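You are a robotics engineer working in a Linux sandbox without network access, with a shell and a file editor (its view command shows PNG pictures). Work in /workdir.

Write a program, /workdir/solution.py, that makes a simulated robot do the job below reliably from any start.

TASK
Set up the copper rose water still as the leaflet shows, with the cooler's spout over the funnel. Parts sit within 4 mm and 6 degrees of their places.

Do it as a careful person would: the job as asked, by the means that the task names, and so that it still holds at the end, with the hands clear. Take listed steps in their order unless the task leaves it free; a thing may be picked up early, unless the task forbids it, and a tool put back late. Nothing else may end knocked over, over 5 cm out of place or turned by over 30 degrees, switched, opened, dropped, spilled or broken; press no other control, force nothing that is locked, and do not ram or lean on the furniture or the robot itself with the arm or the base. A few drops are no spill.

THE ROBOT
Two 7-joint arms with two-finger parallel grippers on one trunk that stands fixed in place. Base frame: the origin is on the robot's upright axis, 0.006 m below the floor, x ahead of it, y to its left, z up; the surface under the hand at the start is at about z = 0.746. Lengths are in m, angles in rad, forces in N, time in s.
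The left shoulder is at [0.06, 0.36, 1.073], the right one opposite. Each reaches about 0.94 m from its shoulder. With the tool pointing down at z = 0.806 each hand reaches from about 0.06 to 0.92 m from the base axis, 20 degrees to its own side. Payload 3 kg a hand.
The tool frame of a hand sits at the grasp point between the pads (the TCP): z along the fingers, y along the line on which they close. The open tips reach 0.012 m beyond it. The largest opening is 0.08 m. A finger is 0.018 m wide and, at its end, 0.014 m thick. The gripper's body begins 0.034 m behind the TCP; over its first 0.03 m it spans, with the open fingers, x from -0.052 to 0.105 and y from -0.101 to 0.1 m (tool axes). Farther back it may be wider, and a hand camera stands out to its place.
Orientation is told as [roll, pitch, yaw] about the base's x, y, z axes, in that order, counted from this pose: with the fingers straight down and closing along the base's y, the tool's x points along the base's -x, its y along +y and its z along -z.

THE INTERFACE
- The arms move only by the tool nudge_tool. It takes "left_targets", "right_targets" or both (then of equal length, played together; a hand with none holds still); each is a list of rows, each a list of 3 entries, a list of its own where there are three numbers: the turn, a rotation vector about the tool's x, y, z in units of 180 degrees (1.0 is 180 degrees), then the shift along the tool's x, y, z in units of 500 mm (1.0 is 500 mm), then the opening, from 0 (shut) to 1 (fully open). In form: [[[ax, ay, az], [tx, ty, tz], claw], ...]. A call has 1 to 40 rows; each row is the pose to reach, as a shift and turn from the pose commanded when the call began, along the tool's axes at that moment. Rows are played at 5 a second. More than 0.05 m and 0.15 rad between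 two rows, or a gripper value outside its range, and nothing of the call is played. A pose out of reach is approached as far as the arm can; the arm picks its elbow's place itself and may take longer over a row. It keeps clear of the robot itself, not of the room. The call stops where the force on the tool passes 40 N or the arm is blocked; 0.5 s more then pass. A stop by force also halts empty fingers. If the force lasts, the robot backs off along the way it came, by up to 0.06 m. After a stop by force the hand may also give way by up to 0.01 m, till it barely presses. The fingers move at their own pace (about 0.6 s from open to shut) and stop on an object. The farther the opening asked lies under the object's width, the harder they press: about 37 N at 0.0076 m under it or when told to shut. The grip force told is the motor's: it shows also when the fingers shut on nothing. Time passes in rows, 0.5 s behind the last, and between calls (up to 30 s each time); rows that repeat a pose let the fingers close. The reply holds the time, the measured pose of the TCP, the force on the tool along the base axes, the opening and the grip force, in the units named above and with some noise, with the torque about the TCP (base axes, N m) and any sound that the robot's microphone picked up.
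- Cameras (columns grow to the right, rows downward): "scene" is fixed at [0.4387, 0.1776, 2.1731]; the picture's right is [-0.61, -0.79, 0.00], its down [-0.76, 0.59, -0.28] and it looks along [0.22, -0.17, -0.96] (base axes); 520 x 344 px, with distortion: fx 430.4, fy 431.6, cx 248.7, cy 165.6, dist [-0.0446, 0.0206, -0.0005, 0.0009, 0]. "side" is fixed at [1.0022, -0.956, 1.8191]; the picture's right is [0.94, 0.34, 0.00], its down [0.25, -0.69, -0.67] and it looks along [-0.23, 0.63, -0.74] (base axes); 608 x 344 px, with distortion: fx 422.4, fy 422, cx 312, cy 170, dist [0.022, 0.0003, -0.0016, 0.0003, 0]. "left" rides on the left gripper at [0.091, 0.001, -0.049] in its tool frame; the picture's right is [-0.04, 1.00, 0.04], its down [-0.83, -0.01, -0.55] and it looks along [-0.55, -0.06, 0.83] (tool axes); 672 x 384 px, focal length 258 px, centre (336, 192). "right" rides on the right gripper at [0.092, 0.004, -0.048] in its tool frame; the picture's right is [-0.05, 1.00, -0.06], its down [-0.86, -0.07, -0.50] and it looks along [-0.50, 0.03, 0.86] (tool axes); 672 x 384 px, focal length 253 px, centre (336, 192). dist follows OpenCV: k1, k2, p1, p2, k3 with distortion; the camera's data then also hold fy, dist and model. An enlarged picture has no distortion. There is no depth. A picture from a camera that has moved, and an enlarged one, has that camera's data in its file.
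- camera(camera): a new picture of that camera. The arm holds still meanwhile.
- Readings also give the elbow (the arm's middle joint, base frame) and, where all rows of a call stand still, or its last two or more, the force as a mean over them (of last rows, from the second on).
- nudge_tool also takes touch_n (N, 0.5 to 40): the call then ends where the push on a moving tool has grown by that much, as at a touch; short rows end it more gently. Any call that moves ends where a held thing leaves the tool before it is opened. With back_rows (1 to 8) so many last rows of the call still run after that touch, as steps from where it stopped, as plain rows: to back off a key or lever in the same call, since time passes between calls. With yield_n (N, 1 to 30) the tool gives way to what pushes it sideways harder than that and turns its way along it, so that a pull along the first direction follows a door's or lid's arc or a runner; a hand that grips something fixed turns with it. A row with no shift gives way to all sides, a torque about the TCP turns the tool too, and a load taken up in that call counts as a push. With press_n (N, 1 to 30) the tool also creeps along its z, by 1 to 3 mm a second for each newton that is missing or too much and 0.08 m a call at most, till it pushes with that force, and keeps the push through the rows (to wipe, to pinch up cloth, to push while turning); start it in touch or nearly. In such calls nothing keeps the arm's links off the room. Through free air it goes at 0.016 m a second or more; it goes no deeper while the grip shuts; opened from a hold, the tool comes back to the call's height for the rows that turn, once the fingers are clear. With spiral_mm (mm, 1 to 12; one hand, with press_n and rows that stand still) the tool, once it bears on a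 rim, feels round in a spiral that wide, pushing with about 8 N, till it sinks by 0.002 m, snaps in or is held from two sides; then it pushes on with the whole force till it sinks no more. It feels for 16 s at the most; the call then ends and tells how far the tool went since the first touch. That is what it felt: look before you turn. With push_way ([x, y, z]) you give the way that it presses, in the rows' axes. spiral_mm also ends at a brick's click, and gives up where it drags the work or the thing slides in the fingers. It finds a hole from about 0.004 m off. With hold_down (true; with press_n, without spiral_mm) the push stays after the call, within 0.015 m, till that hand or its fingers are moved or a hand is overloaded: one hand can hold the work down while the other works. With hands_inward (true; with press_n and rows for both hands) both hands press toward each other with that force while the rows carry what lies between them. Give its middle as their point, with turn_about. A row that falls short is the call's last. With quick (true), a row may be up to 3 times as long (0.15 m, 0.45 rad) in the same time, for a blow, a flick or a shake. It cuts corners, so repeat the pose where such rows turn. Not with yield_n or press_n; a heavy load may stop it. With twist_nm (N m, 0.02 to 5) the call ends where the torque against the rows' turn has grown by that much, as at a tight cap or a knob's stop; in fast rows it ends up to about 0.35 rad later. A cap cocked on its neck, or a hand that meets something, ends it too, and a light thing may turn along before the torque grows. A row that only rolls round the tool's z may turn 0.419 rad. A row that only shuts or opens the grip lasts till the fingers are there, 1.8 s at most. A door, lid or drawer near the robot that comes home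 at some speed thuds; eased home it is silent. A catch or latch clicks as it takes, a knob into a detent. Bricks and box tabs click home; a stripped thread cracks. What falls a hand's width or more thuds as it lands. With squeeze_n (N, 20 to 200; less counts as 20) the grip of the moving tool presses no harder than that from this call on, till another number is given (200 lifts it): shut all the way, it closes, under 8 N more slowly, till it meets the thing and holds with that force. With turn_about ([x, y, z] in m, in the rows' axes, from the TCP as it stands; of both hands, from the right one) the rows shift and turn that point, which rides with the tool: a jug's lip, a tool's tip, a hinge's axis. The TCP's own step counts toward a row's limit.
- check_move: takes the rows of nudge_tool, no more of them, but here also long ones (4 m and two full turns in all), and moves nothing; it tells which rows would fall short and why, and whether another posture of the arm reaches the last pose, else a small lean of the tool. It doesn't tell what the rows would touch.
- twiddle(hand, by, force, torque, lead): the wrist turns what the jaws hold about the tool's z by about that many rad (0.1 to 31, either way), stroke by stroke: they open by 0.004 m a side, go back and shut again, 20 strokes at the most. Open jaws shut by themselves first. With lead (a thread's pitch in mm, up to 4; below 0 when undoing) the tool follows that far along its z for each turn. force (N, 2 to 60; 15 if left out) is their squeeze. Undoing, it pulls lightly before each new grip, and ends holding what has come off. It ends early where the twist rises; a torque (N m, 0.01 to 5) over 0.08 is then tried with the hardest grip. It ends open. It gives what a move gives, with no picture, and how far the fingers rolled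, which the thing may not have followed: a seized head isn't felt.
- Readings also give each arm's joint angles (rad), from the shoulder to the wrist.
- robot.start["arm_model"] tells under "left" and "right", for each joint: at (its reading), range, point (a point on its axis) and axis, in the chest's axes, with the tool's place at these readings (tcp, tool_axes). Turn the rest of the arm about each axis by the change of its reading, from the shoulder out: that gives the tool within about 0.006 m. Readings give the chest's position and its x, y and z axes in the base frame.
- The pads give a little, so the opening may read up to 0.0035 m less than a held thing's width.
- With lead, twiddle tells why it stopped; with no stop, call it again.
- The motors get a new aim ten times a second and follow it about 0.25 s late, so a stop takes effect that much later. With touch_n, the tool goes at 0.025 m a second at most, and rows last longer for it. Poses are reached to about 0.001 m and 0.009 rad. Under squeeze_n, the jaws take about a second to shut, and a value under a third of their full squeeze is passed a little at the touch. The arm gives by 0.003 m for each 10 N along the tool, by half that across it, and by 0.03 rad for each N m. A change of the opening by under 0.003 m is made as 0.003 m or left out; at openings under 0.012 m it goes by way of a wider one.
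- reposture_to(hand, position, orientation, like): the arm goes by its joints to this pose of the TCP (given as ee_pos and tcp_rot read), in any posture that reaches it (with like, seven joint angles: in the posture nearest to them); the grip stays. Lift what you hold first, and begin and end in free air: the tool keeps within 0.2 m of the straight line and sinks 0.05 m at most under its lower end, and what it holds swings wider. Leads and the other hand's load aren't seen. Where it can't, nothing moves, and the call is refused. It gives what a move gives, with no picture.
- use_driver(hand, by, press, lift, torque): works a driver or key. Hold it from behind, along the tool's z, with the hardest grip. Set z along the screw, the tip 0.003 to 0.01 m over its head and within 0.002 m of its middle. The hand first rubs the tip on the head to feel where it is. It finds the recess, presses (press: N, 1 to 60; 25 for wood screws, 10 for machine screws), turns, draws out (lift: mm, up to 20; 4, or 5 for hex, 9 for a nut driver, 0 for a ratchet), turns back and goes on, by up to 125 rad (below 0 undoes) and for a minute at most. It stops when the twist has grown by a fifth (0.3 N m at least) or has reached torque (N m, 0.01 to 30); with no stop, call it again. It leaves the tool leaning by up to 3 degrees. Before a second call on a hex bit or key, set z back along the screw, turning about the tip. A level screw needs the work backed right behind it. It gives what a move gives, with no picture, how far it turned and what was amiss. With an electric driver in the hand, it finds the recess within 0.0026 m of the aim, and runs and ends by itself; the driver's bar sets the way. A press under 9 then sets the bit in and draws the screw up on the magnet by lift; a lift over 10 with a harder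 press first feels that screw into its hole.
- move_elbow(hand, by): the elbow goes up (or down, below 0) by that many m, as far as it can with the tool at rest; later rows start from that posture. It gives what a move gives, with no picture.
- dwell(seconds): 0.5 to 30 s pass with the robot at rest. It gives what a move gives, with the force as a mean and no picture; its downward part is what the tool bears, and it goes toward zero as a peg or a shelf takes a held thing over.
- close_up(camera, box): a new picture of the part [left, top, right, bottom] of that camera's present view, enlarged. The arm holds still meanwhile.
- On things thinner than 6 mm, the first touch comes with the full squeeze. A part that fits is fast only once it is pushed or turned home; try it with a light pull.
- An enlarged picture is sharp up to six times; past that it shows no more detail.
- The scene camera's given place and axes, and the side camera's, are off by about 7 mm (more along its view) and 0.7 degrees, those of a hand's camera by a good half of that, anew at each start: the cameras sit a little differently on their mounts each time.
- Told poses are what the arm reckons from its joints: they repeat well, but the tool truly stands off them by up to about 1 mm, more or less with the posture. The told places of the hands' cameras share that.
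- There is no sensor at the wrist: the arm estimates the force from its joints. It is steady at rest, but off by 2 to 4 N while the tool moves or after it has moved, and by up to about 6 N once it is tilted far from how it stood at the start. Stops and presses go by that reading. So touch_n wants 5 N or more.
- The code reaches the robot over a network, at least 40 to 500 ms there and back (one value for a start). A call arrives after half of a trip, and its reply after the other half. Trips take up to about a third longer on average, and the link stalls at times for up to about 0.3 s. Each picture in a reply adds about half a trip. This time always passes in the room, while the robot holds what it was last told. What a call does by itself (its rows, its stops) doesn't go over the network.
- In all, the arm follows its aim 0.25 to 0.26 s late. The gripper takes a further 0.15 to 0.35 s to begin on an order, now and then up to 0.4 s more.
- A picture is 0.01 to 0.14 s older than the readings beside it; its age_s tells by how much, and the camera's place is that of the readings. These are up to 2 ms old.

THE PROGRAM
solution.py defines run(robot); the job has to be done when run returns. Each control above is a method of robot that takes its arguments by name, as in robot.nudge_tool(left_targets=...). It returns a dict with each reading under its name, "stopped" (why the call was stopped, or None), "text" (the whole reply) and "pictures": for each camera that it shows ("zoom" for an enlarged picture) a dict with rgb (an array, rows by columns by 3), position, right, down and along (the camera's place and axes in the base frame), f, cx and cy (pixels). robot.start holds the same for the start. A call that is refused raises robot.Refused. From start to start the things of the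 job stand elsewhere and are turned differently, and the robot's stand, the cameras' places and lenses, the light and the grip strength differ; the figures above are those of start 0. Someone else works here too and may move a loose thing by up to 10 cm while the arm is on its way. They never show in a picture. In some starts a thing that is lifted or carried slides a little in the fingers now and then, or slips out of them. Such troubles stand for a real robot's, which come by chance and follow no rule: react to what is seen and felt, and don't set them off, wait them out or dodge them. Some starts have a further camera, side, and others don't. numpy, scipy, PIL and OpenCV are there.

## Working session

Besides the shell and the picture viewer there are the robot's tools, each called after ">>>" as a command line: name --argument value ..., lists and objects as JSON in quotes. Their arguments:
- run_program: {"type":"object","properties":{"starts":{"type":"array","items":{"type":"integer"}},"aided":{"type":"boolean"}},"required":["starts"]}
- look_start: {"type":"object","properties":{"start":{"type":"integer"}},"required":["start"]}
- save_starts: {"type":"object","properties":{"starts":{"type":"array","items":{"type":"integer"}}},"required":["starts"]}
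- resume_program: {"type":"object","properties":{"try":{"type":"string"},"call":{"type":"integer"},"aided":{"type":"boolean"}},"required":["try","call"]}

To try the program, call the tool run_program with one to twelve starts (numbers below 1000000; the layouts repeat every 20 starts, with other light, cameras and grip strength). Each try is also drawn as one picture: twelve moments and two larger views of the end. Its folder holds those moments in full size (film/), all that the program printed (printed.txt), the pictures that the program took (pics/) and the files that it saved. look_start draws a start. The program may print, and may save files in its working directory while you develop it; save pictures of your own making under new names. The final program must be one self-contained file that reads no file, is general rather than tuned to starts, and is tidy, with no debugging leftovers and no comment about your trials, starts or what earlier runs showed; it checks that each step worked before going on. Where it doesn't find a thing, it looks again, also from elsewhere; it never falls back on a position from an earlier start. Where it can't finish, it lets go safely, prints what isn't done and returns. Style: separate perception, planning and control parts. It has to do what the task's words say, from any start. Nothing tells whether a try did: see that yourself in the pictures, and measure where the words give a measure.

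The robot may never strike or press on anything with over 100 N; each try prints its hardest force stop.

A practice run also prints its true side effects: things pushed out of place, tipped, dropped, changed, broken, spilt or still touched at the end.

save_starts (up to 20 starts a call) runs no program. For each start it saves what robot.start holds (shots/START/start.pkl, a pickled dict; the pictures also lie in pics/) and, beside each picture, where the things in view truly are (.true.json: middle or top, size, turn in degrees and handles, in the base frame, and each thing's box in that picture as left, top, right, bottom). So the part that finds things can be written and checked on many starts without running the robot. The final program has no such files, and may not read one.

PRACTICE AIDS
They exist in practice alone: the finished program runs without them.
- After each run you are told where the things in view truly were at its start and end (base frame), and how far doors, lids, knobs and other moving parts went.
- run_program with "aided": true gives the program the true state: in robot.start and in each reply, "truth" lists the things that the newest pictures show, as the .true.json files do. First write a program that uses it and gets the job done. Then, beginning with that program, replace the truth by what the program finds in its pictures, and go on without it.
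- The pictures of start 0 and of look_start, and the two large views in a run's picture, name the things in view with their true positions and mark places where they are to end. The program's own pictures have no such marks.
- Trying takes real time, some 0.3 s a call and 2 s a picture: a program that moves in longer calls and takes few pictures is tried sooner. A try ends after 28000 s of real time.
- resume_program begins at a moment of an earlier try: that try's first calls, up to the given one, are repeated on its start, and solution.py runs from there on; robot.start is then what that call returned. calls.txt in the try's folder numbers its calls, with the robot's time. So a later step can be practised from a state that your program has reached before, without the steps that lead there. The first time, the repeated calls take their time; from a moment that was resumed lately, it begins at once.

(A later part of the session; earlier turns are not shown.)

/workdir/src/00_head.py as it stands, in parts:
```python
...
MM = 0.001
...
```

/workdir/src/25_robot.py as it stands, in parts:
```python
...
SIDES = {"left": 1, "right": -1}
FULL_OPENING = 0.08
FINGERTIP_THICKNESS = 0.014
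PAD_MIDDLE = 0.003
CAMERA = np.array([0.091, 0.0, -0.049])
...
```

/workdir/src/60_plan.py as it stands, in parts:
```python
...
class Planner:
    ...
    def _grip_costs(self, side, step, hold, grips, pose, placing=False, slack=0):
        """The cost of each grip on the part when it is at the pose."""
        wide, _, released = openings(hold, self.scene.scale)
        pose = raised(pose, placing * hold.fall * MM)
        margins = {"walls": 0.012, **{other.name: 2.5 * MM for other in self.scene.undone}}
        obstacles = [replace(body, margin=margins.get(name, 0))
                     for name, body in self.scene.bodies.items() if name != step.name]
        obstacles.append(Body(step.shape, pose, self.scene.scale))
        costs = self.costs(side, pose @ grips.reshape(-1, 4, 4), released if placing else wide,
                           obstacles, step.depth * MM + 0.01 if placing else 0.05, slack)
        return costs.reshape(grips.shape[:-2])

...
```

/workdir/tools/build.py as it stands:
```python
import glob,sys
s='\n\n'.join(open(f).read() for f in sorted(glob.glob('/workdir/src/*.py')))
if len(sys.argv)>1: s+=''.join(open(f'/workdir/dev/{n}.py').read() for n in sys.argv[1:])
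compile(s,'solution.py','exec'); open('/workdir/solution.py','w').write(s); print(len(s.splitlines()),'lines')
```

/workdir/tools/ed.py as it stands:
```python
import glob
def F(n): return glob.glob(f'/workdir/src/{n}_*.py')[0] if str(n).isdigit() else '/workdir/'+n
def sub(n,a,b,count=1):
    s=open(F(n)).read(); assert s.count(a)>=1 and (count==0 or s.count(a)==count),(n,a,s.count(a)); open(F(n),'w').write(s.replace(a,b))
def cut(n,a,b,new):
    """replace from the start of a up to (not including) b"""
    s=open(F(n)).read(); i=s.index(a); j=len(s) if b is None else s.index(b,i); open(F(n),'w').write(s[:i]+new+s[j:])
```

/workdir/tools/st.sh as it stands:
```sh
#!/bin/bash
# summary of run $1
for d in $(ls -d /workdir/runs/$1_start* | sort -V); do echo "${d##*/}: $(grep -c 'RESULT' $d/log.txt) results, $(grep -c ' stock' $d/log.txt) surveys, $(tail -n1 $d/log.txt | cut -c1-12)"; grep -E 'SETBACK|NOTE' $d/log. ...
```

```bash
cd /workdir; PYTHONPATH=tools python - <<'E'
from ed import *
sub(60,"""        costs = self.costs(side, pose @ grips.reshape(-1, 4, 4), released if placing else wide,
                           obstacles, step.depth * MM + 0.01 if placing else 0.05, slack)
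""","""        width, rise = (released + JAW_OVERSHOOT, step.depth * MM + 0.01) if placing else (wide, 0.05)
        costs = self.costs(side, pose @ grips.reshape(-1, 4, 4), width, obstacles, rise, slack)
""")
sub(25,"FULL_OPENING = 0.08\n","FULL_OPENING = 0.08\nJAW_OVERSHOOT = 0.0015\n")
E
(timeout 570 python dev/plan.py 0 1 2 3 4 5 6 7 8 9 > /tmp/a.txt 2>&1 &  timeout 570 python dev/plan.py 10 11 12 13 14 15 16 17 18 19 > /tmp/b.txt 2>&1; wait); cat /tmp/a.txt /tmp/b.txt | cut -c1-200; python dev/plate.py no 8 15 7 10 13 17:.92
```

```text
0 coil l42:5 (4s)
1 burn r12*:6 ring l24:7 colu l30*:5 phia l0:8> (12s)
2 firs r24*:6 ring l-18*:7 (7s)
3 firs l36:6 pipe r36:4 (4s)
4 ring l-18**:10 cool l-12:9> (23s)
5 (4s)
6 pipe r-18:13>>36mm,-18 (6s)
7 burn r0:10> firs l18*:5 peta r42:5 pipe r42:6 ther r36:5 (7s)
8 (5s)
9 (3s)
10 (4s)
11 burn l42*:9 ring l36*:9 colu l30*:6 dome l36:3 pipe r36:4 (9s)
12 phia r12*:4 pipe r36:5 (4s)
13 burn l-12*:5 (4s)
14 burn r36:5 colu l0:23> ring l30:16> boil l36:4 colu l36*:6 (17s)
15 boar l-12:1>>38mm,4 ring l36:8 phia r36:6 pill r-36:6 cool r24*:5 (7s)
16 peta r36:5 cool r-24*:5 pipe r36:4 ther r36:5 (3s)
17 pipe r-36:6 ther r36:5 (4s)
18 boar l24:1>>24mm,11 pipe r-6:12>>36mm,6 pipe r36:4 (8s)
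19 boar l24:1>>18mm,6 burn l24*:6 pipe r42:6 (4s)
8 0.925 gap 0.82 sieve r18 lim61 f0 g18 c3.4 1s
15 0.927 gap 0.74 sieve r18 lim61 f0 g18 c3.6 0s
7 0.985 gap 1.35 sieve l-6 lim61 f0 g18 c3.2 1s
10 0.978 gap 1.52 sieve l0 lim61 f0 g18 c3.0 1s
13 0.983 gap 1.34 sieve r-6 lim61 f0 g18 c3.3 1s
17 0.920 gap 0.65 sieve l18 lim61 f0 g18 c3.6 1s
```

```bash
cd /workdir/dev; cat w5.py; timeout 550 python w5.py 027_start45 029_start45 2>&1 | tail -n 8 | cut -c1-200
```

```text
from fits import *
import time
for r in sys.argv[1:]:
    F,_=fits(rundir(r)); f=[f for f in F if f['kind']=='plan'][-1]; S,P=S_(f); st=step_(f['name'])
    for k in range(5):
        t0=time.time(); T=P.transfer(st)
        if T.side is None or np.isinf(T.cost): print(r,st.name,'INF',f'{time.time()-t0:.0f}s'); break
        b=S.bodies[T.step.name]; print(r,T.step.name,T.side,T.hold and (T.hold.width,T.hold.limit,T.hold.short),round(T.cost,1),P.linkages[T.side].values(b.pose@T.grip)*[1,1,1,57,57,57],'' if T.spot is None else (T.spot[:3,3]-b.origin,round(tilt_of(T.spot)/DEG)),f'{time.time()-t0:.0f}s')
        if T.spot is None: break
        S.bodies[T.step.name]=b.at(T.spot)
027_start45 dome left None 58.1 [   0.71   -0.07    0.76    0.     47.75 -159.17] (array([-0.03,  0.15,  0.  ]), 122) 34s
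027_start45 dome left (64.8, 15, 0) 25.8 [ 0.68  0.13  0.76  9.95 31.85 70.63] (array([ 0.1 ,  0.13, -0.02]), 72) 5s
027_start45 dome left (20, 51, 0) 3.4 [   0.73    0.2     0.77   -0.     47.75 -134.3 ]  0s
029_start45 pillar INF 2s
```

```bash
cd /workdir; python tools/build.py tail; python tools/lint.py; rm -rf src_036; cp -r src src_036; df -h /workdir | tail -n1
```

```text
2424 lines
long lines [] total 2306
/dev/vda        252G   17G   65G  21% /
```

>>> run_program --starts '[85,180,81,62,63,84,66,67]'

```text
start 85: the program ran to its end; ended at 1458 s after 599 calls; force stops 0; side effects: none; picture: runs/036_start85/film.png
truly, at the start (base frame, m): spirit burner middle [0.696, 0.177, 0.75], turned -80.0 degrees; tripod leg middle [0.623, 0.232, 0.779], turned 10.0 degrees; tripod leg middle [0.616, 0.19, 0.779], turned 150.0 degrees; tripod leg middle [0.608, 0.148, 0.779], turned -75.0 degrees; tripod ring middle [0.823, 0.184, 0.735], turned -103.0 degrees; copper boiler middle [0.847, 0.336, 0.765], turned -133.0 degrees; sieve plate middle [0.68, 0.081, 0.765], turned -69.0 degrees; copper column middle [0.611, 0.33, 0.76], turned -102.0 degrees; petal sieve middle [0.67, -0.054, 0.756], turned -83.0 degrees; copper dome middle [0.714, 0.288, 0.761], turned -103.0 degrees; wooden pillar middle [0.843, -0.31, 0.796], turned -38.0 degrees; blue phial middle [0.775, -0.502, 0.76], turned -52.0 degrees; small funnel middle [0.884, -0.362, 0.758], turned 123.0 degrees; copper cooler middle [0.723, -0.278, 0.766], turned -105.0 degrees; cooling coil middle [0.757, -0.39, 0.771], turned -120.0 degrees; swan neck pipe middle [0.62, -0.236, 0.782], turned -80.0 degrees
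truly, at the end (base frame, m): spirit burner middle [0.799, -0.001, 0.771], turned 69.0 degrees; tripod leg middle [0.774, 0.041, 0.779], turned 79.0 degrees; tripod leg middle [0.773, -0.044, 0.779], turned 178.0 degrees; tripod leg middle [0.848, -0.002, 0.779], turned 173.0 degrees; tripod ring middle [0.795, -0.009, 0.817], turned 149.0 degrees; copper boiler middle [0.8, -0.002, 0.844], turned -154.0 degrees; sieve plate middle [0.799, -0.003, 0.848], turned 100.0 degrees; copper column middle [0.799, -0.003, 0.897], turned 57.0 degrees; petal sieve middle [0.8, -0.002, 0.914], turned 116.0 degrees; copper dome middle [0.8, -0.003, 0.945], turned 56.0 degrees; wooden pillar middle [0.798, -0.12, 0.794], turned 13.0 degrees; blue phial middle [0.797, -0.18, 0.781], turned -32.0 degrees; small funnel middle [0.797, -0.18, 0.815], turned -117.0 degrees; copper cooler middle [0.797, -0.137, 0.877], turned -92.0 degrees; cooling coil middle [0.798, -0.121, 0.897], turned -82.0 degrees; swan neck pipe middle [0.799, -0.063, 0.971], turned -91.0 degrees
The still is set up.

start 180: the program ran to its end; ended at 4631 s after 1385 calls; force stops 0; side effects: none; picture: runs/036_start180/film.png
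truly, at the start (base frame, m): spirit burner middle [0.76, 0.174, 0.765], turned -102.0 degrees; tripod leg middle [0.642, -0.464, 0.795], turned 47.0 degrees; tripod leg middle [0.637, -0.421, 0.795], turned 1.0 degrees; tripod leg middle [0.632, -0.378, 0.795], turned 81.0 degrees; tripod ring middle [0.849, 0.186, 0.751], turned -103.0 degrees; copper boiler middle [0.648, 0.309, 0.781], turned -113.0 degrees; sieve plate middle [0.615, 0.015, 0.781], turned -78.0 degrees; copper column middle [0.735, -0.446, 0.776], turned -85.0 degrees; petal sieve middle [0.722, -0.515, 0.772], turned -88.0 degrees; copper dome middle [0.861, 0.352, 0.777], turned -122.0 degrees; wooden pillar middle [0.883, -0.361, 0.812], turned 39.0 degrees; blue phial middle [0.63, -0.048, 0.776], turned -104.0 degrees; small funnel middle [0.881, -0.428, 0.774], turned -59.0 degrees; copper cooler middle [0.726, -0.342, 0.782], turned -85.0 degrees; cooling coil middle [0.745, 0.322, 0.787], turned -112.0 degrees; swan neck pipe middle [0.68, 0.136, 0.798], turned 83.0 degrees
truly, at the end (base frame, m): spirit burner middle [0.805, -0.001, 0.787], turned 52.0 degrees; tripod leg middle [0.854, 0.002, 0.795], turned -33.0 degrees; tripod leg middle [0.783, -0.047, 0.795], turned 76.0 degrees; tripod leg middle [0.776, 0.039, 0.795], turned 180.0 degrees; tripod ring middle [0.812, -0.002, 0.834], turned -86.0 degrees; copper boiler middle [0.843, -0.68, 0.789], turned -167.0 degrees; sieve plate middle [0.849, -0.702, 0.768], turned -156.0 degrees; copper column middle [0.735, -0.446, 0.776], turned -85.0 degrees; petal sieve middle [0.652, -0.144, 0.772], turned -148.0 degrees; copper dome middle [0.861, 0.352, 0.777], turned -122.0 degrees; wooden pillar middle [0.883, -0.361, 0.812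], turned 39.0 degrees; blue phial middle [0.63, -0.048, 0.776], turned -104.0 degrees; small funnel middle [0.881, -0.428, 0.774], turned -59.0 degrees; copper cooler middle [0.726, -0.342, 0.782], turned -85.0 degrees; cooling coil middle [0.745, 0.322, 0.787], turned -112.0 degrees; swan neck pipe middle [0.68, 0.136, 0.798], turned 83.0 degrees
Setback: the right hand was stopped on its way.
Setback: the boiler is not where it was.
Setback: no hand can bring the boiler to its place.
Setback: no hand can bring the boiler to its place.
Setback: no hand can bring the boiler to its place.
Setback: no hand can bring the boiler to its place.
Setback: no hand can bring the boiler to its place.
Setback: no hand can bring the boiler to its place.
Setback: no hand can bring the boiler to its place.
Setback: no hand can bring the boiler to its place.
Setback: no hand can bring the boiler to its place.
Setback: no hand can bring the boiler to its place.
Setback: no hand can bring the boiler to its place.
Not done: boiler, sieve plate, column, petal sieve, dome, phial, pillar, funnel, cooler, coil, pipe, thermometer.

start 81: the program ran to its end; ended at 1637 s after 744 calls; force stops 0; side effects: none; picture: runs/036_start81/film.png
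truly, at the start (base frame, m): spirit burner middle [0.721, -0.474, 0.764], turned -131.0 degrees; tripod leg middle [0.622, -0.368, 0.795], turned -29.0 degrees; tripod leg middle [0.612, -0.412, 0.795], turned 137.0 degrees; tripod leg middle [0.601, -0.455, 0.795], turned 157.0 degrees; tripod ring middle [0.865, 0.096, 0.749], turned -99.0 degrees; copper boiler middle [0.896, 0.288, 0.78], turned -75.0 degrees; sieve plate middle [0.655, -0.036, 0.78], turned -88.0 degrees; copper column middle [0.643, 0.28, 0.775], turned -103.0 degrees; petal sieve middle [0.589, -0.191, 0.771], turned -96.0 degrees; copper dome middle [0.725, 0.118, 0.776], turned -97.0 degrees; wooden pillar middle [0.88, -0.419, 0.813], turned -118.0 degrees; blue phial middle [0.738, 0.227, 0.775], turned -125.0 degrees; small funnel middle [0.855, -0.484, 0.773], turned 42.0 degrees; copper cooler middle [0.694, -0.382, 0.781], turned -99.0 degrees; cooling coil middle [0.752, -0.557, 0.786], turned -89.0 degrees; swan neck pipe middle [0.626, 0.116, 0.798], turned -85.0 degrees
truly, at the end (base frame, m): spirit burner middle [0.827, -0.062, 0.786], turned 101.0 degrees; tripod leg middle [0.814, -0.012, 0.795], turned -127.0 degrees; tripod leg middle [0.788, -0.098, 0.795], turned 164.0 degrees; tripod leg middle [0.876, -0.077, 0.795], turned 73.0 degrees; tripod ring middle [0.834, -0.065, 0.835], turned -107.0 degrees; copper boiler middle [0.827, -0.061, 0.863], turned -138.0 degrees; sieve plate middle [0.828, -0.061, 0.867], turned 105.0 degrees; copper column middle [0.827, -0.061, 0.918], turned 39.0 degrees; petal sieve middle [0.827, -0.061, 0.936], turned 96.0 degrees; copper dome middle [0.827, -0.061, 0.969], turned -104.0 degrees; wooden pillar middle [0.789, -0.181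, 0.811], turned -95.0 degrees; blue phial middle [0.772, -0.241, 0.797], turned -122.0 degrees; small funnel middle [0.773, -0.242, 0.833], turned -145.0 degrees; copper cooler middle [0.784, -0.198, 0.898], turned -107.0 degrees; cooling coil middle [0.789, -0.181, 0.919], turned -66.0 degrees; swan neck pipe middle [0.808, -0.122, 0.997], turned -107.0 degrees
Setback: the right hand was stopped on its way.
Setback: the left hand was stopped on its way.
The still is set up.

start 62: the program ran to its end; ended at 1482 s after 607 calls; force stops 0; side effects: none; picture: runs/036_start62/film.png
truly, at the start (base frame, m): spirit burner middle [0.729, 0.13, 0.764], turned -95.0 degrees; tripod leg middle [0.612, 0.187, 0.794], turned 4.0 degrees; tripod leg middle [0.607, 0.144, 0.794], turned -45.0 degrees; tripod leg middle [0.602, 0.101, 0.794], turned 49.0 degrees; tripod ring middle [0.866, 0.139, 0.749], turned -107.0 degrees; copper boiler middle [0.858, 0.288, 0.779], turned -77.0 degrees; sieve plate middle [0.662, 0.302, 0.779], turned -81.0 degrees; copper column middle [0.755, 0.311, 0.774], turned -90.0 degrees; petal sieve middle [0.61, -0.109, 0.77], turned -130.0 degrees; copper dome middle [0.685, -0.459, 0.775], turned -90.0 degrees; wooden pillar middle [0.638, -0.225, 0.811], turned -88.0 degrees; blue phial middle [0.736, -0.515, 0.774], turned -95.0 degrees; small funnel middle [0.606, -0.285, 0.772], turned -33.0 degrees; copper cooler middle [0.74, -0.364, 0.781], turned -78.0 degrees; cooling coil middle [0.661, 0.023, 0.785], turned -85.0 degrees; swan neck pipe middle [0.817, -0.42, 0.797], turned -86.0 degrees
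truly, at the end (base frame, m): spirit burner middle [0.827, -0.046, 0.785], turned -111.0 degrees; tripod leg middle [0.876, -0.052, 0.794], turned -95.0 degrees; tripod leg middle [0.796, -0.086, 0.794], turned -26.0 degrees; tripod leg middle [0.806, 0.0, 0.794], turned -73.0 degrees; tripod ring middle [0.835, -0.047, 0.832], turned -96.0 degrees; copper boiler middle [0.828, -0.046, 0.86], turned -154.0 degrees; sieve plate middle [0.828, -0.047, 0.864], turned 82.0 degrees; copper column middle [0.827, -0.047, 0.913], turned 13.0 degrees; petal sieve middle [0.828, -0.047, 0.931], turned 23.0 degrees; copper dome middle [0.827, -0.047, 0.963], turned 143.0 degrees; wooden pillar middle [0.813, -0.166, 0.809], turned -46.0 degrees; blue phial middle [0.806, -0.227, 0.796], turned -92.0 degrees; small funnel middle [0.807, -0.227, 0.83], turned -121.0 degrees; copper cooler middle [0.811, -0.184, 0.894], turned -96.0 degrees; cooling coil middle [0.813, -0.167, 0.914], turned -62.0 degrees; swan neck pipe middle [0.82, -0.108, 0.99], turned -97.0 degrees
The still is set up.

start 63: the program ran to its end; ended at 1358 s after 638 calls; force stops 0; side effects: none; picture: runs/036_start63/film.png
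truly, at the start (base frame, m): spirit burner middle [0.723, 0.107, 0.753], turned -82.0 degrees; tripod leg middle [0.611, 0.189, 0.782], turned 72.0 degrees; tripod leg middle [0.623, 0.149, 0.782], turned -57.0 degrees; tripod leg middle [0.635, 0.109, 0.782], turned 65.0 degrees; tripod ring middle [0.896, 0.161, 0.739], turned -96.0 degrees; copper boiler middle [0.927, 0.264, 0.768], turned -131.0 degrees; sieve plate middle [0.648, 0.051, 0.768], turned -65.0 degrees; copper column middle [0.64, -0.203, 0.763], turned -130.0 degrees; petal sieve middle [0.736, 0.206, 0.759], turned -91.0 degrees; copper dome middle [0.615, 0.334, 0.764], turned -96.0 degrees; wooden pillar middle [0.839, -0.288, 0.798], turned -16.0 degrees; blue phial middle [0.781, -0.535, 0.763], turned -124.0 degrees; small funnel middle [0.82, -0.35, 0.761], turned -179.0 degrees; copper cooler middle [0.712, -0.337, 0.769], turned -97.0 degrees; cooling coil middle [0.696, -0.45, 0.774], turned -126.0 degrees; swan neck pipe middle [0.601, -0.379, 0.785], turned -92.0 degrees
truly, at the end (base frame, m): spirit burner middle [0.824, 0.007, 0.773], turned 34.0 degrees; tripod leg middle [0.871, -0.005, 0.782], turned 143.0 degrees; tripod leg middle [0.791, -0.028, 0.782], turned -29.0 degrees; tripod leg middle [0.811, 0.053, 0.782], turned -75.0 degrees; tripod ring middle [0.832, 0.004, 0.819], turned -104.0 degrees; copper boiler middle [0.825, 0.006, 0.846], turned -105.0 degrees; sieve plate middle [0.826, 0.005, 0.849], turned 101.0 degrees; copper column middle [0.825, 0.005, 0.897], turned 109.0 degrees; petal sieve middle [0.825, 0.005, 0.913], turned 35.0 degrees; copper dome middle [0.826, 0.005, 0.944], turned 59.0 degrees; wooden pillar middle [0.796, -0.106, 0.796],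 turned 17.0 degrees; blue phial middle [0.782, -0.162, 0.784], turned -128.0 degrees; small funnel middle [0.783, -0.162, 0.817], turned -166.0 degrees; copper cooler middle [0.792, -0.122, 0.878], turned -104.0 degrees; cooling coil middle [0.797, -0.106, 0.897], turned -165.0 degrees; swan neck pipe middle [0.811, -0.051, 0.97], turned -105.0 degrees
Setback: the right hand was stopped on its way.
The still is set up.

start 84: the program ran to its end; ended at 1867 s after 769 calls; force stops 0; side effects: none; picture: runs/036_start84/film.png
truly, at the start (base frame, m): spirit burner middle [0.712, 0.118, 0.758], turned -83.0 degrees; tripod leg middle [0.6, -0.315, 0.789], turned -77.0 degrees; tripod leg middle [0.588, -0.357, 0.789], turned -143.0 degrees; tripod leg middle [0.575, -0.399, 0.789], turned 126.0 degrees; tripod ring middle [0.846, 0.1, 0.744], turned -115.0 degrees; copper boiler middle [0.725, -0.325, 0.774], turned -87.0 degrees; sieve plate middle [0.64, 0.304, 0.774], turned -114.0 degrees; copper column middle [0.691, -0.567, 0.769], turned -136.0 degrees; petal sieve middle [0.664, 0.01, 0.765], turned -92.0 degrees; copper dome middle [0.734, 0.274, 0.77], turned -90.0 degrees; wooden pillar middle [0.865, -0.392, 0.806], turned 128.0 degrees; blue phial middle [0.655, -0.056, 0.769], turned -69.0 degrees; small funnel middle [0.846, -0.457, 0.767], turned 63.0 degrees; copper cooler middle [0.869, 0.295, 0.775], turned -83.0 degrees; cooling coil middle [0.744, -0.445, 0.78], turned -71.0 degrees; swan neck pipe middle [0.634, 0.146, 0.792], turned -112.0 degrees
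truly, at the end (base frame, m): spirit burner middle [0.836, -0.047, 0.78], turned 160.0 degrees; tripod leg middle [0.885, -0.054, 0.789], turned 72.0 degrees; tripod leg middle [0.815, -0.002, 0.789], turned 7.0 degrees; tripod leg middle [0.804, -0.088, 0.789], turned -25.0 degrees; tripod ring middle [0.843, -0.049, 0.827], turned -97.0 degrees; copper boiler middle [0.835, -0.048, 0.856], turned 95.0 degrees; sieve plate middle [0.836, -0.049, 0.86], turned 28.0 degrees; copper column middle [0.835, -0.048, 0.909], turned 37.0 degrees; petal sieve middle [0.835, -0.048, 0.927], turned 41.0 degrees; copper dome middle [0.835, -0.049, 0.959], turned 22.0 degrees; wooden pillar middle [0.82, -0.169, 0.804], turned 157.0 degrees; blue phial middle [0.812, -0.229, 0.791], turned -66.0 degrees; small funnel middle [0.812, -0.229, 0.826], turned 82.0 degrees; copper cooler middle [0.818, -0.186, 0.889], turned -97.0 degrees; cooling coil middle [0.82, -0.169, 0.91], turned -51.0 degrees; swan neck pipe middle [0.828, -0.109, 0.986], turned -97.0 degrees
Setback: the ring was not made out in the fingers.
Setback: the ring was not made out in the fingers.
The still is set up.

start 66: the program ran to its end; ended at 1684 s after 790 calls; force stops 0; side effects: none; picture: runs/036_start66/film.png
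truly, at the start (base frame, m): spirit burner middle [0.72, -0.545, 0.754], turned -88.0 degrees; tripod leg middle [0.606, 0.234, 0.785], turned 102.0 degrees; tripod leg middle [0.605, 0.19, 0.785], turned 145.0 degrees; tripod leg middle [0.604, 0.146, 0.785], turned -73.0 degrees; tripod ring middle [0.85, 0.199, 0.74], turned -72.0 degrees; copper boiler middle [0.862, 0.323, 0.77], turned -101.0 degrees; sieve plate middle [0.639, 0.316, 0.77], turned -72.0 degrees; copper column middle [0.658, -0.184, 0.765], turned -101.0 degrees; petal sieve middle [0.731, 0.357, 0.761], turned -85.0 degrees; copper dome middle [0.769, -0.408, 0.766], turned -74.0 degrees; wooden pillar middle [0.596, -0.377, 0.802], turned 45.0 degrees; blue phial middle [0.683, 0.172, 0.765], turned -57.0 degrees; small funnel middle [0.596, -0.308, 0.763], turned -20.0 degrees; copper cooler middle [0.79, -0.307, 0.772], turned -95.0 degrees; cooling coil middle [0.612, 0.086, 0.776], turned -77.0 degrees; swan neck pipe middle [0.912, -0.373, 0.788], turned 54.0 degrees
truly, at the end (base frame, m): spirit burner middle [0.796, -0.004, 0.776], turned 108.0 degrees; tripod leg middle [0.846, 0.002, 0.785], turned -169.0 degrees; tripod leg middle [0.775, -0.05, 0.785], turned -168.0 degrees; tripod leg middle [0.765, 0.038, 0.785], turned -12.0 degrees; tripod ring middle [0.803, -0.002, 0.824], turned -84.0 degrees; copper boiler middle [0.794, -0.003, 0.852], turned -128.0 degrees; sieve plate middle [0.787, 0.0, 0.856], turned 79.0 degrees; copper column middle [0.794, -0.002, 0.906], turned -119.0 degrees; petal sieve middle [0.795, -0.002, 0.924], turned 71.0 degrees; copper dome middle [0.794, -0.003, 0.956], turned -98.0 degrees; wooden pillar middle [0.808, -0.125, 0.8], turned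 171.0 degrees; blue phial middle [0.815, -0.187, 0.787], turned 19.0 degrees; small funnel middle [0.816, -0.187, 0.822], turned -155.0 degrees; copper cooler middle [0.81, -0.142, 0.886], turned -84.0 degrees; cooling coil middle [0.808, -0.125, 0.907], turned -41.0 degrees; swan neck pipe middle [0.801, -0.064, 0.983], turned -84.0 degrees
Setback: the boiler is not where it was.
Setback: the boiler is not where it was.
Setback: the column can't be placed as it is held.
The still is set up.

start 67: the program ran to its end; ended at 1517 s after 714 calls; force stops 0; side effects: none; picture: runs/036_start67/film.png
truly, at the start (base frame, m): spirit burner middle [0.722, -0.421, 0.761], turned -58.0 degrees; tripod leg middle [0.588, 0.33, 0.791], turned -178.0 degrees; tripod leg middle [0.616, 0.295, 0.791], turned 5.0 degrees; tripod leg middle [0.643, 0.26, 0.791], turned 125.0 degrees; tripod ring middle [0.86, 0.301, 0.746], turned -86.0 degrees; copper boiler middle [0.868, 0.48, 0.777], turned -100.0 degrees; sieve plate middle [0.612, 0.152, 0.777], turned -74.0 degrees; copper column middle [0.741, 0.328, 0.772], turned -130.0 degrees; petal sieve middle [0.826, -0.27, 0.768], turned -111.0 degrees; copper dome middle [0.574, 0.442, 0.773], turned -80.0 degrees; wooden pillar middle [0.7, -0.218, 0.809], turned 141.0 degrees; blue phial middle [0.757, 0.431, 0.772], turned -75.0 degrees; small funnel middle [0.678, -0.283, 0.77], turned 112.0 degrees; copper cooler middle [0.829, -0.16, 0.778], turned -65.0 degrees; cooling coil middle [0.646, 0.012, 0.783], turned -103.0 degrees; swan neck pipe middle [0.951, -0.214, 0.794], turned -81.0 degrees
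truly, at the end (base frame, m): spirit burner middle [0.818, 0.142, 0.783], turned -54.0 degrees; tripod leg middle [0.797, 0.094, 0.791], turned 21.0 degrees; tripod leg middle [0.787, 0.183, 0.791], turned 12.0 degrees; tripod ring middle [0.826, 0.142, 0.831], turned -83.0 degrees; copper boiler middle [0.819, 0.141, 0.859], turned -103.0 degrees; sieve plate middle [0.818, 0.141, 0.863], turned -147.0 degrees; copper column middle [0.82, 0.141, 0.914], turned -82.0 degrees; petal sieve middle [0.819, 0.141, 0.931], turned -164.0 degrees; copper dome middle [0.82, 0.142, 0.964], turned 131.0 degrees; wooden pillar middle [0.832, 0.019, 0.807], turned -5.0 degrees; blue phial middle [0.84, -0.043, 0.793], turned 143.0 degrees; small funnel middle [0.841, -0.042, 0.829], turned 69.0 degrees; copper cooler middle [0.834, 0.001, 0.894], turned -84.0 degrees; cooling coil middle [0.832, 0.019, 0.914], turned 110.0 degrees; swan neck pipe middle [0.826, 0.08, 0.992], turned -84.0 degrees; thermometer middle [0.823, 0.101, 1.038], turned -119.0 degrees
Setback: the funnel is not where it was.
Setback: the right hand was stopped on its way.
The still is set up.
```

```bash
cd /workdir; tools/st.sh 036 | grep -v "no hand" | grep -v "fallen.*BOILER" | cut -c1-130; grep -h "RESULT sieve" runs/036*/log.txt
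```

```text
036_start62: 17 results, 2 surveys, 1187 end
036_start63: 17 results, 3 surveys, 1174 end
 572 NOTE SLIPOUT column c283 [637.9 -93.2 811.3]
 572 SETBACK the right hand was stopped on its way
 669   NOTE fallen #67 COLUMN q 0.68 [ 638.7 -106.7  762.6] tilt 0
036_start66: 20 results, 5 surveys, 1368 end
 585 SETBACK the boiler is not where it was
 642 SETBACK the boiler is not where it was
 720   load #76 q 0.82 rot [ -4.9 -10.2   0. ] foot [ 9.2 -4.2  1.2] tilt [-10.1   4.9] NOTE column slid
 725   load #77 q 0.92 rot [ -4.9 -10.1   0. ] foot [ 9.  -4.2  1.3] tilt [-10.    4.9] NOTE column slid
 725 SETBACK the column can't be placed as it is held
036_start67: 19 results, 4 surveys, 1240 end
 300 NOTE SLIPOUT burner c98 [ 676.3 -103.2  792. ]
 301   load #13 q 0.89 rot [ 0.1  0.1 -0. ] foot [  0.1  -0.  -30.1] tilt [-0.   0.1] NOTE burner slid
 375 SETBACK the funnel is not where it was
 687   load #86 q 0.79 rot [-0.1 -0.2  0. ] foot [0.4 0.1 3.7] tilt [-0.2  0.1] NOTE petal sieve slid
 830 NOTE SLIPOUT pillar c457 [ 700.5 -217.8  883.7]
 830 SETBACK the right hand was stopped on its way
 832   load #110 q 0.78 rot [-0.4 -0.1 -0. ] foot [  0.7  -0.7 -25.2] tilt [-0.1  0.4] NOTE pillar slid
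036_start81: 18 results, 4 surveys, 1308 end
 347 NOTE SLIPOUT second leg c135 [ 648.1 -232.6  861.6]
 347 SETBACK the right hand was stopped on its way
 426   NOTE fallen #24 LEG q 0.95 [ 638.3 -260.   790.2] tilt 0
 592 NOTE SLIPOUT boiler c298 [875.5 192.6 849. ]
 592 SETBACK the left hand was stopped on its way
 593 SETBACK the boiler slipped out of the fingers
 953   load #105 q 0.88 rot [0.1 0.1 0. ] foot [ 0.2  0.1 -4.6] tilt [0.1 0. ] NOTE phial slid
036_start84: 18 results, 4 surveys, 1452 end
 485 SETBACK the ring was not made out in the fingers
 488 SETBACK the ring was not made out in the fingers
 570   NOTE fallen #44 RING q 0.83 [833.4 104.4 744.2] tilt 0
 608   load #52 q 0.42 rot [15.3  3.7  0.5] foot [ -0.3   3.7 -13.1] tilt [  3.7 -15. ] NOTE ring slid
 608 SETBACK the ring was not made out in the fingers
 611 SETBACK the ring was not made out in the fingers
 692   NOTE fallen #55 RING q 0.80 [852.  104.3 743.9] tilt 0
 727   load #63 q 0.77 rot [ 1.3 -0.  -4.1] foot [-1.2  1.6 -1.8] tilt [-0.2 -1.3] NOTE ring slid
036_start85: 17 results, 2 surveys, 1165 end
036_start180: 8 results, 13 surveys, 3496 end
 402   load #30 q 0.93 rot [-2.7 -0.7 -0. ] foot [  0.1   0.7 -22. ] tilt [-0.7  2.7] NOTE third leg slid
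 405 NOTE SLIPOUT third leg c156 [ 669.4 -210.4  866.8]
 405 SETBACK the right hand was stopped on its way
 487   NOTE fallen #32 LEG q 0.86 [ 654.9 -244.5  790. ] tilt 0
 718 SETBACK the boiler is not where it was
 842   NOTE fallen #80 PLATE q 0.00 [  0.    0.  779.9] tilt 0
 867   NOTE fallen #81 PLATE q 0.00 [  0.    0.  779.9] tilt 0
 892   NOTE fallen #82 PLATE q 0.00 [  0.    0.  779.9] tilt 0
1094   NOTE fallen #94 PLATE q 0.00 [  0.    0.  779.9] tilt 0
1121   NOTE fallen #95 PLATE q 0.00 [  0.    0.  779.9] tilt 0
1149   NOTE fallen #96 PLATE q 0.00 [  0.    0.  779.9] tilt 0
1177   NOTE fallen #97 PLATE q 0.00 [  0.    0.  779.9] tilt 0
1204   NOTE fallen #98 PLATE q 0.00 [  0.    0.  779.9] tilt 0
1366   NOTE fallen #104 PLATE q 0.00 [  0.    0.  779.9] tilt 0
1392   NOTE fallen #105 PLATE q 0.00 [  0.    0.  779.9] tilt 0
1418   NOTE fallen #106 PLATE q 0.00 [  0.    0.  779.9] tilt 0
1446   NOTE fallen #107 PLATE q 0.00 [  0.    0.  779.9] tilt 0
1471   NOTE fallen #108 PLATE q 0.00 [  0.    0.  779.9] tilt 0
1621   NOTE fallen #114 PLATE q 0.00 [  0.    0.  779.9] tilt 0
1647   NOTE fallen #115 PLATE q 0.00 [  0.    0.  779.9] tilt 0
1673   NOTE fallen #116 PLATE q 0.00 [  0.    0.  779.9] tilt 0
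1699   NOTE fallen #117 PLATE q 0.00 [  0.    0.  779.9] tilt 0
1727   NOTE fallen #118 PLATE q 0.00 [  0.    0.  779.9] tilt 0
1878   NOTE fallen #124 PLATE q 0.00 [  0.    0.  779.9] tilt 0
1904   NOTE fallen #125 PLATE q 0.00 [  0.    0.  779.9] tilt 0
1928   NOTE fallen #126 PLATE q 0.00 [  0.    0.  779.9] tilt 0
1952   NOTE fallen #127 PLATE q 0.00 [  0.    0.  779.9] tilt 0
2105   NOTE fallen #132 PLATE q 0.00 [  0.    0.  779.9] tilt 0
2129   NOTE fallen #133 PLATE q 0.00 [  0.    0.  779.9] tilt 0
2154   NOTE fallen #134 PLATE q 0.00 [  0.    0.  779.9] tilt 0
2178   NOTE fallen #135 PLATE q 0.00 [  0.    0.  779.9] tilt 0
2202   NOTE fallen #136 PLATE q 0.00 [  0.    0.  779.9] tilt 0
2345   NOTE fallen #142 PLATE q 0.00 [  0.    0.  779.9] tilt 0
2370   NOTE fallen #143 PLATE q 0.00 [  0.    0.  779.9] tilt 0
2393   NOTE fallen #144 PLATE q 0.00 [  0.    0.  779.9] tilt 0
2418   NOTE fallen #145 PLATE q 0.00 [  0.    0.  779.9] tilt 0
2446   NOTE fallen #146 PLATE q 0.00 [  0.    0.  779.9] tilt 0
2607   NOTE fallen #152 PLATE q 0.00 [  0.    0.  779.9] tilt 0
2634   NOTE fallen #153 PLATE q 0.00 [  0.    0.  779.9] tilt 0
2662   NOTE fallen #154 PLATE q 0.00 [  0.    0.  779.9] tilt 0
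2689   NOTE fallen #155 PLATE q 0.00 [  0.    0.  779.9] tilt 0
2715   NOTE fallen #156 PLATE q 0.00 [  0.    0.  779.9] tilt 0
2871   NOTE fallen #162 PLATE q 0.00 [  0.    0.  779.9] tilt 0
2900   NOTE fallen #163 PLATE q 0.00 [  0.    0.  779.9] tilt 0
2925   NOTE fallen #164 PLATE q 0.00 [  0.    0.  779.9] tilt 0
2951   NOTE fallen #165 PLATE q 0.00 [  0.    0.  779.9] tilt 0
2975   NOTE fallen #166 PLATE q 0.00 [  0.    0.  779.9] tilt 0
3134   NOTE fallen #171 PLATE q 0.00 [  0.    0.  779.9] tilt 0
3159   NOTE fallen #172 PLATE q 0.00 [  0.    0.  779.9] tilt 0
3186   NOTE fallen #173 PLATE q 0.00 [  0.    0.  779.9] tilt 0
3210   NOTE fallen #174 PLATE q 0.00 [  0.    0.  779.9] tilt 0
3235   NOTE fallen #175 PLATE q 0.00 [  0.    0.  779.9] tilt 0
3385   NOTE fallen #180 PLATE q 0.00 [  0.    0.  779.9] tilt 0
3408   NOTE fallen #181 PLATE q 0.00 [  0.    0.  779.9] tilt 0
3432   NOTE fallen #182 PLATE q 0.00 [  0.    0.  779.9] tilt 0
3459   NOTE fallen #183 PLATE q 0.00 [  0.    0.  779.9] tilt 0
3483   NOTE fallen #184 PLATE q 0.00 [  0.    0.  779.9] tilt 0
 710   RESULT sieve plate off [ 0.8 -0.1 -1.1] tilt 1.0 yaw 0.0 q 0.52
 621   RESULT sieve plate off [ 0.5 -1.1 -0.7] tilt 0.4 yaw 0.0 q 0.85
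 537   RESULT sieve plate off [ 1.1 -0.  -0.2] tilt 0.4 yaw -0.0 q 0.87
 572   RESULT sieve plate off [-0.8 -0.3 -0.8] tilt 0.2 yaw -0.0 q 0.66
 626   RESULT sieve plate off [-1.  -1.2  0.3] tilt 0.4 yaw 0.0 q 0.85
 787   RESULT sieve plate off [ 1.  -0.1 -0.1] tilt 0.2 yaw -0.0 q 0.89
 852   RESULT sieve plate off [ 0.6 -1.   0.5] tilt 0.1 yaw -0.0 q 0.88
 593   RESULT sieve plate off [-0.6 -0.6  0.3] tilt 0.3 yaw 0.0 q 0.84
```

```bash
cd /workdir; cat tools/sq.sh; awk '/== sieve plate/{f=1} /== petal/{f=0} f' runs/036_start66/log.txt | grep -v " mv " | cut -c1-150 | head -60
```

```text
#!/bin/bash
# sq.sh RUNDIR FROMREGEX TOREGEX : condensed log between
awk -v a="$2" -v b="$3" '$0~a{f=1} f{print} $0~b{if(f) exit}' /workdir/runs/$1/log.txt | sed -E 's/ q \[[^]]*\]//; s/^ *[0-9]+ +//; s/ +/ /g; s/ t[0-9]+ / /; s/stopped in row [0-9]+ \([a-z ]*\)://; s/\{.touch_n.: ([0-9]+)\}/T\1/' | cut -c1-140
 524 == sieve plate left hold 0 cost 3.5 pitch,yaw [18.  0.] 
 530   fit #52 boiler 2 q 0.90 d [-0.3 -0.1 -0.2] at [795.2  -3.9 852.8] tilt [-0. -0.] yaw -23.9
 536   fit #53 sieve plate 1 q 0.87 d [0.3 0.2 1.3] at [638.7 315.9 771.1] tilt [0. 0.] yaw 0.0
 539   fit #54 sieve plate 1 q 0.82 d [ 0.  -0.4 -0.2] at [638.7 315.5 770.9] tilt [0. 0.] yaw 0.0
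 541   fit #55 sieve plate 1 q 0.92 d [ 0.2  0.3 -0.5] at [638.9 315.8 770.4] tilt [0. 0.] yaw 0.0
 546   load #56 q 0.93 rot [-0.4  0.1 -0. ] foot [ 0.2 -0.3  0. ] tilt [0.1 0.4] 
 555   load #57 q 0.94 rot [ 0.   0.3 -0. ] foot [-0.6  0.1  0.4] tilt [0.6 0.2] 
 564   RELEASE off [ 0.7 -0.5  0.4] F [-1.1  0.7  1.2]
 572   fit #58 sieve plate 2 q 0.66 d [-0.8 -0.4 -0.8] at [794.4  -4.2 855.9] tilt [ 0.1 -0.2] yaw 156.1
 572   RESULT sieve plate off [-0.8 -0.3 -0.8] tilt 0.2 yaw -0.0 q 0.66
 572 plan #59
 573 == column right hold 0 cost 3.7 pitch,yaw [12.  0.] 
 578      posture c272 [ 449.7  359.8 1330. ] q [-0.  -0.5  0.   1.9  0.   1.7  0. ] 
 585   fit #60 boiler 2 q 0.35 d [-5.   2.7 -0.7] at [790.1  -1.2 852. ] tilt [-0.5  0.2] yaw -23.9
 585 SETBACK the boiler is not where it was
 606      posture c296 [ 450.5 -359.7 1329.9] q [ 0.  -0.5  0.   1.9  0.   1.7 -0. ] 
 625   gone 0.55 sieve plate #62
 627   gone 0.5 sieve plate #63
 628 stock #63 scale 0.9768 level 0.7347 missing []
 628 plan #64
 629 == column right hold 0 cost 3.7 pitch,yaw [12.  0.] 
 634      posture c312 [ 449.8  360.  1329.9] q [-0.  -0.5  0.   1.9  0.   1.7 -0. ] 
 642   fit #65 boiler 2 q 0.36 d [-5.3  2.6 -0.7] at [789.9  -1.2 852. ] tilt [-0.6  0.3] yaw -23.9
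 642 SETBACK the boiler is not where it was
 663      posture c335 [ 450.2 -359.5 1330.1] q [ 0.  -0.5  0.   1.9  0.   1.7  0. ] 
 683   gone 0.55 sieve plate #67
 684   gone 0.5 sieve plate #68
 685 stock #68 scale 0.9768 level 0.7347 missing []
 685 plan #69
 685 == column left hold 1 cost 3.8 pitch,yaw [-12. -30.] 
 691   fit #70 boiler 2 q 0.49 d [-5.9  3.2  1.9] at [789.3  -0.7 854.6] tilt [-1.4  0.5] yaw -23.9
 695   fit #71 column 1 q 0.90 d [ 0.  -0.2  1.5] at [ 657.8 -184.4  766.4] tilt [0. 0.] yaw 0.0
 696   fit #72 column 1 q 0.90 d [ 0.1  0.2 -0.4] at [ 657.9 -184.2  766. ] tilt [0. 0.] yaw 0.0
 698   fit #73 column 1 q 0.90 d [ 0.3 -0.1 -0.1] at [ 658.2 -184.3  765.9] tilt [0. 0.] yaw 0.0
 703   load #74 q 0.95 rot [ 0.   0.1 -0. ] foot [-0.5 -0.2  0.3] tilt [ 0.  -0.1] 
 711   load #75 q 0.89 rot [0.1 0.  0. ] foot [ 0.1 -0.  -0.1] tilt [0.3 0.1] 
 720   load #76 q 0.82 rot [ -4.9 -10.2   0. ] foot [ 9.2 -4.2  1.2] tilt [-10.1   4.9] NOTE column slid
 725   load #77 q 0.92 rot [ -4.9 -10.1   0. ] foot [ 9.  -4.2  1.3] tilt [-10.    4.9] NOTE column slid
 725 SETBACK the column can't be placed as it is held
 731   load #78 q 0.89 rot [-0.1  0.1  0. ] foot [-0.1 -0.1 -0.5] tilt [0.2 0.5] 
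 737   RELEASE off [-3.1  3.3  2.3] F [-0.8  0.8 -3.2]
 742   fit #79 column 2 q 0.88 d [-0.1  3.2 -0.2] at [ 658.  -181.1  765.8] tilt [0.1 0.1] yaw -0.0
 742   RESULT column off [-0.2  3.1 -0.2] tilt 0.2 yaw 0.0 q 0.88
 763      posture c401 [ 450.  360. 1330.] q [-0.  -0.5  0.   1.9  0.   1.7 -0. ] 
 780   gone 0.55 sieve plate #81
 781   gone 0.5 sieve plate #82
 781 stock #82 scale 0.9768 level 0.7347 missing []
 781 plan #83
 782 == column left hold 0 cost 3.7 pitch,yaw [-11.9 -10. ] 
 786      posture c417 [ 449.9 -359.7 1330.3] q [-0.  -0.5  0.   1.9  0.   1.7  0. ] 
 792   fit #84 boiler 2 q 0.46 d [ 7.6 -4.1  2.2] at [796.9  -4.8 856.9] tilt [-2.3  0.3] yaw -24.0
 794   fit #85 column 1 q 0.90 d [-0.4 -0.   0.6] at [ 657.7 -181.1  766.4] tilt [0.1 0.1] yaw -0.0
 796   fit #86 column 1 q 0.91 d [ 0.2 -0.1 -0.3] at [ 657.9 -181.1  766. ] tilt [0.1 0.1] yaw -0.0
 798   fit #87 column 1 q 0.92 d [ 0.2  0.3 -0.1] at [ 658.1 -180.8  765.9] tilt [0.1 0.1] yaw -0.0
 802   load #88 q 0.92 rot [ 0. -0. -0.] foot [ 0.2  1.  -0.3] tilt [0.1 0.1] 
 808   load #89 q 0.90 rot [-0.   0.1  0. ] foot [-0.2 -0.   0.3] tilt [-0.2 -0.3] 
 815   load #90 q 0.89 rot [ 0.1 -0.1  0. ] foot [-0.  -0.1 -0.2] tilt [-0.3 -0.1] 
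 822   RELEASE off [ 0.2 -0.6 -1.4] F [0.3 1.3 1.3]
 828   fit #91 column 2 q 0.80 d [ 5.2 -1.5 -2.1] at [794.   -2.8 906.6] tilt [-0.   0.2] yaw -3.9
 828   RESULT column off [ 5.2 -1.6 -2.1] tilt 0.2 yaw 0.0 q 0.80
```

```bash
cd /workdir; tools/sq.sh 036_start66 "load #57" "RESULT sieve"; echo; grep -n "RELEASE\|RESULT\|load #" runs/036_start180/log.txt | tail -n 4 | cut -c1-100; echo; awk '/== sieve plate/{f=1} f' runs/036_start180/log.txt | awk '/load #/{n++} n>=2' | sed -E 's/ q \[[^]]*\]//; s/^ *[0-9]+ +//; s/ +/ /g; s/ t[0-9]+ / /; s/stopped in row [0-9]+ \([a-z ]*\)://' | head -n 24 | cut -c1-150
```

```text
load #57 q 0.94 rot [ 0. 0.3 -0. ] foot [-0.6 0.1 0.4] tilt [0.6 0.2] 
mv c261 l n9 T7 [795.3 -3.3 965.5] [ 0.4 18. 156.1] F [-1.2 0.3 0.5] w 11.6 
mv c262 l n21 T7 [795.6 -3.2 923.2] [ 0.4 18. 156.1] F [-1.5 0.9 1.1] w 11.6 
mv c263 l n21 T7 [795.2 -3.9 895.4] [ 0.2 18.3 156. ] F [-1.1 0.7 1.2] w 11.6 STOP  the force on the tool changed
RELEASE off [ 0.7 -0.5 0.4] F [-1.1 0.7 1.2]
mv c264 l n5 [795.2 -3.8 895.3] [ 0.2 18.3 156. ] F [-1.1 1. 1. ] w 16.0 
mv c266 l n10 [795.4 -3.7 934.8] [ 0.2 18.3 156. ] F [-0.6 0.5 -1.9] w 16.5 
mv c267 l n8 [739.9 20.7 960.7] [ 0.2 18. 156.1] F [-0.8 0.3 -0.5] w 16.5 
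fit #58 sieve plate 2 q 0.66 d [-0.8 -0.4 -0.8] at [794.4 -4.2 855.9] tilt [ 0.1 -0.2] yaw 156.1
RESULT sieve plate off [-0.8 -0.3 -0.8] tilt 0.2 yaw -0.0 q 0.66

394: 921   load #87 q 0.81 rot [ 0.  -0.2 -0. ] foot [-0.4  0.4  0.2] tilt [-0.2 -0. ] 
397: 928   load #88 q 0.84 rot [ 0.1  0.  -0. ] foot [-0.2  0.4 -0.1] tilt [ 0.3 -0.2] 
400: 931   RELEASE off [ 0.2  0.3 -0.1] F [-1.8 -0.1  0.5]
405: 936   RESULT petal sieve off [-0.1  0.2 -0.4] tilt 0.2 yaw -0.0 q 0.73

load #65 q 0.93 rot [ 0.1 -0.2 0. ] foot [ 0.6 -0. -0.1] tilt [-0.3 -0.3] 
mv c322 r n9 {'touch_n': 7} [803.6 -2.9 970.9] [ -0.2 18.4 -156. ] F [-0.8 -1. 0.1] w 11.2 
mv c323 r n21 {'touch_n': 7} [803.4 -3. 929.3] [ -0.2 18.4 -156. ] F [-0.1 -1.2 -0.2] w 11.2 
mv c324 r n21 {'touch_n': 7} [804. -2.6 901.3] [ -0.1 18.6 -156. ] F [-0.4 -0.8 0.1] w 11.2 STOP  the force on the tool change
RELEASE off [1.8 1.2 0.2] F [-0.4 -0.8 0.1]
mv c325 r n5 [804. -2.6 901.3] [ -0.1 18.6 -156. ] F [-0.2 -0.9 -0.2] w 15.2 
mv c327 r n10 [804.2 -2.5 940.4] [ -0.1 18.6 -156. ] F [-0.5 -0.5 -3.4] w 15.4 
mv c328 r n8 [749.1 -27.7 966.5] [ -0.1 18.6 -156. ] F [-1. -1.7 -2.5] w 15.4 
fit #66 sieve plate 2 q 0.52 d [ 0.3 0.2 -1.1] at [804.6 -3.1 862. ] tilt [-0.8 0.7] yaw -105.7
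RESULT sieve plate off [ 0.8 -0.1 -1.1] tilt 1.0 yaw 0.0 q 0.52
plan #67
== column right hold 0 cost 3.8 pitch,yaw [18. 60.] 
mv c330 r n7 [734.2 3.3 967.5] [ 0.1 17.9 -155.7] F [-0.4 -2.1 -2. ] w 23.2 
mv c332 r n8 [762.9 -60.5 967.4] [ -0.1 18.1 -155.8] F [-1.3 -0.8 -1.4] w 23.6 
fit #68 boiler 2 q 0.21 d [-0.6 -2.9 2.3] at [803.6 -6.2 861.5] tilt [0.3 0.1] yaw 154.3
SETBACK the boiler is not where it was
mv c334 r n13 {'touch_n': 14} [ 763. -60.1 1027.4] [ 0. 17.9 -155.6] F [-0.6 -0.3 -2.5] w 23.8 
mv c335 r n19 [ 673.6 -273.3 1029. ] [-0.2 8.1 93. ] F [ 0.3 -0.9 -2.2] w 23.9 
mv c336 r n19 [ 599.8 -449.9 1029.3] [ 0.1 -0.1 -0.2] F [-0.4 -0.7 -2.1] w 24.1 
mv c338 r n20 [ 740. -489.9 1030. ] [ 0.1 8.5 89.7] F [-1.1 -0.3 -0.4] w 79.4 heard=thud
mv c340 r n19 [ 759.6 -390.3 1030.2] [ 0.3 20. 172. ] F [-1. -1.2 -0.9] w 79.4 
mv c342 r n21 [ 680.1 -250.3 1029.7] [-0.2 0. 74.6] F [-0.4 -2.1 0.8] w 79.4 
mv c344 r n17 [ 620. -210. 1029.5] [ 0. 0. -0.1] F [ 0.1 -1. -0.1] w 79.4 
mv c346 r n16 [ 719.6 -250.1 1030. ] [ -0.2 -0.1 -68.5] F [-1.3 -0.7 -0.8] w 79.4 
```

```bash
cd /workdir/dev; python fits.py 036_start66 2 58 60 | tail -n 3
```

```text
(no output)
```

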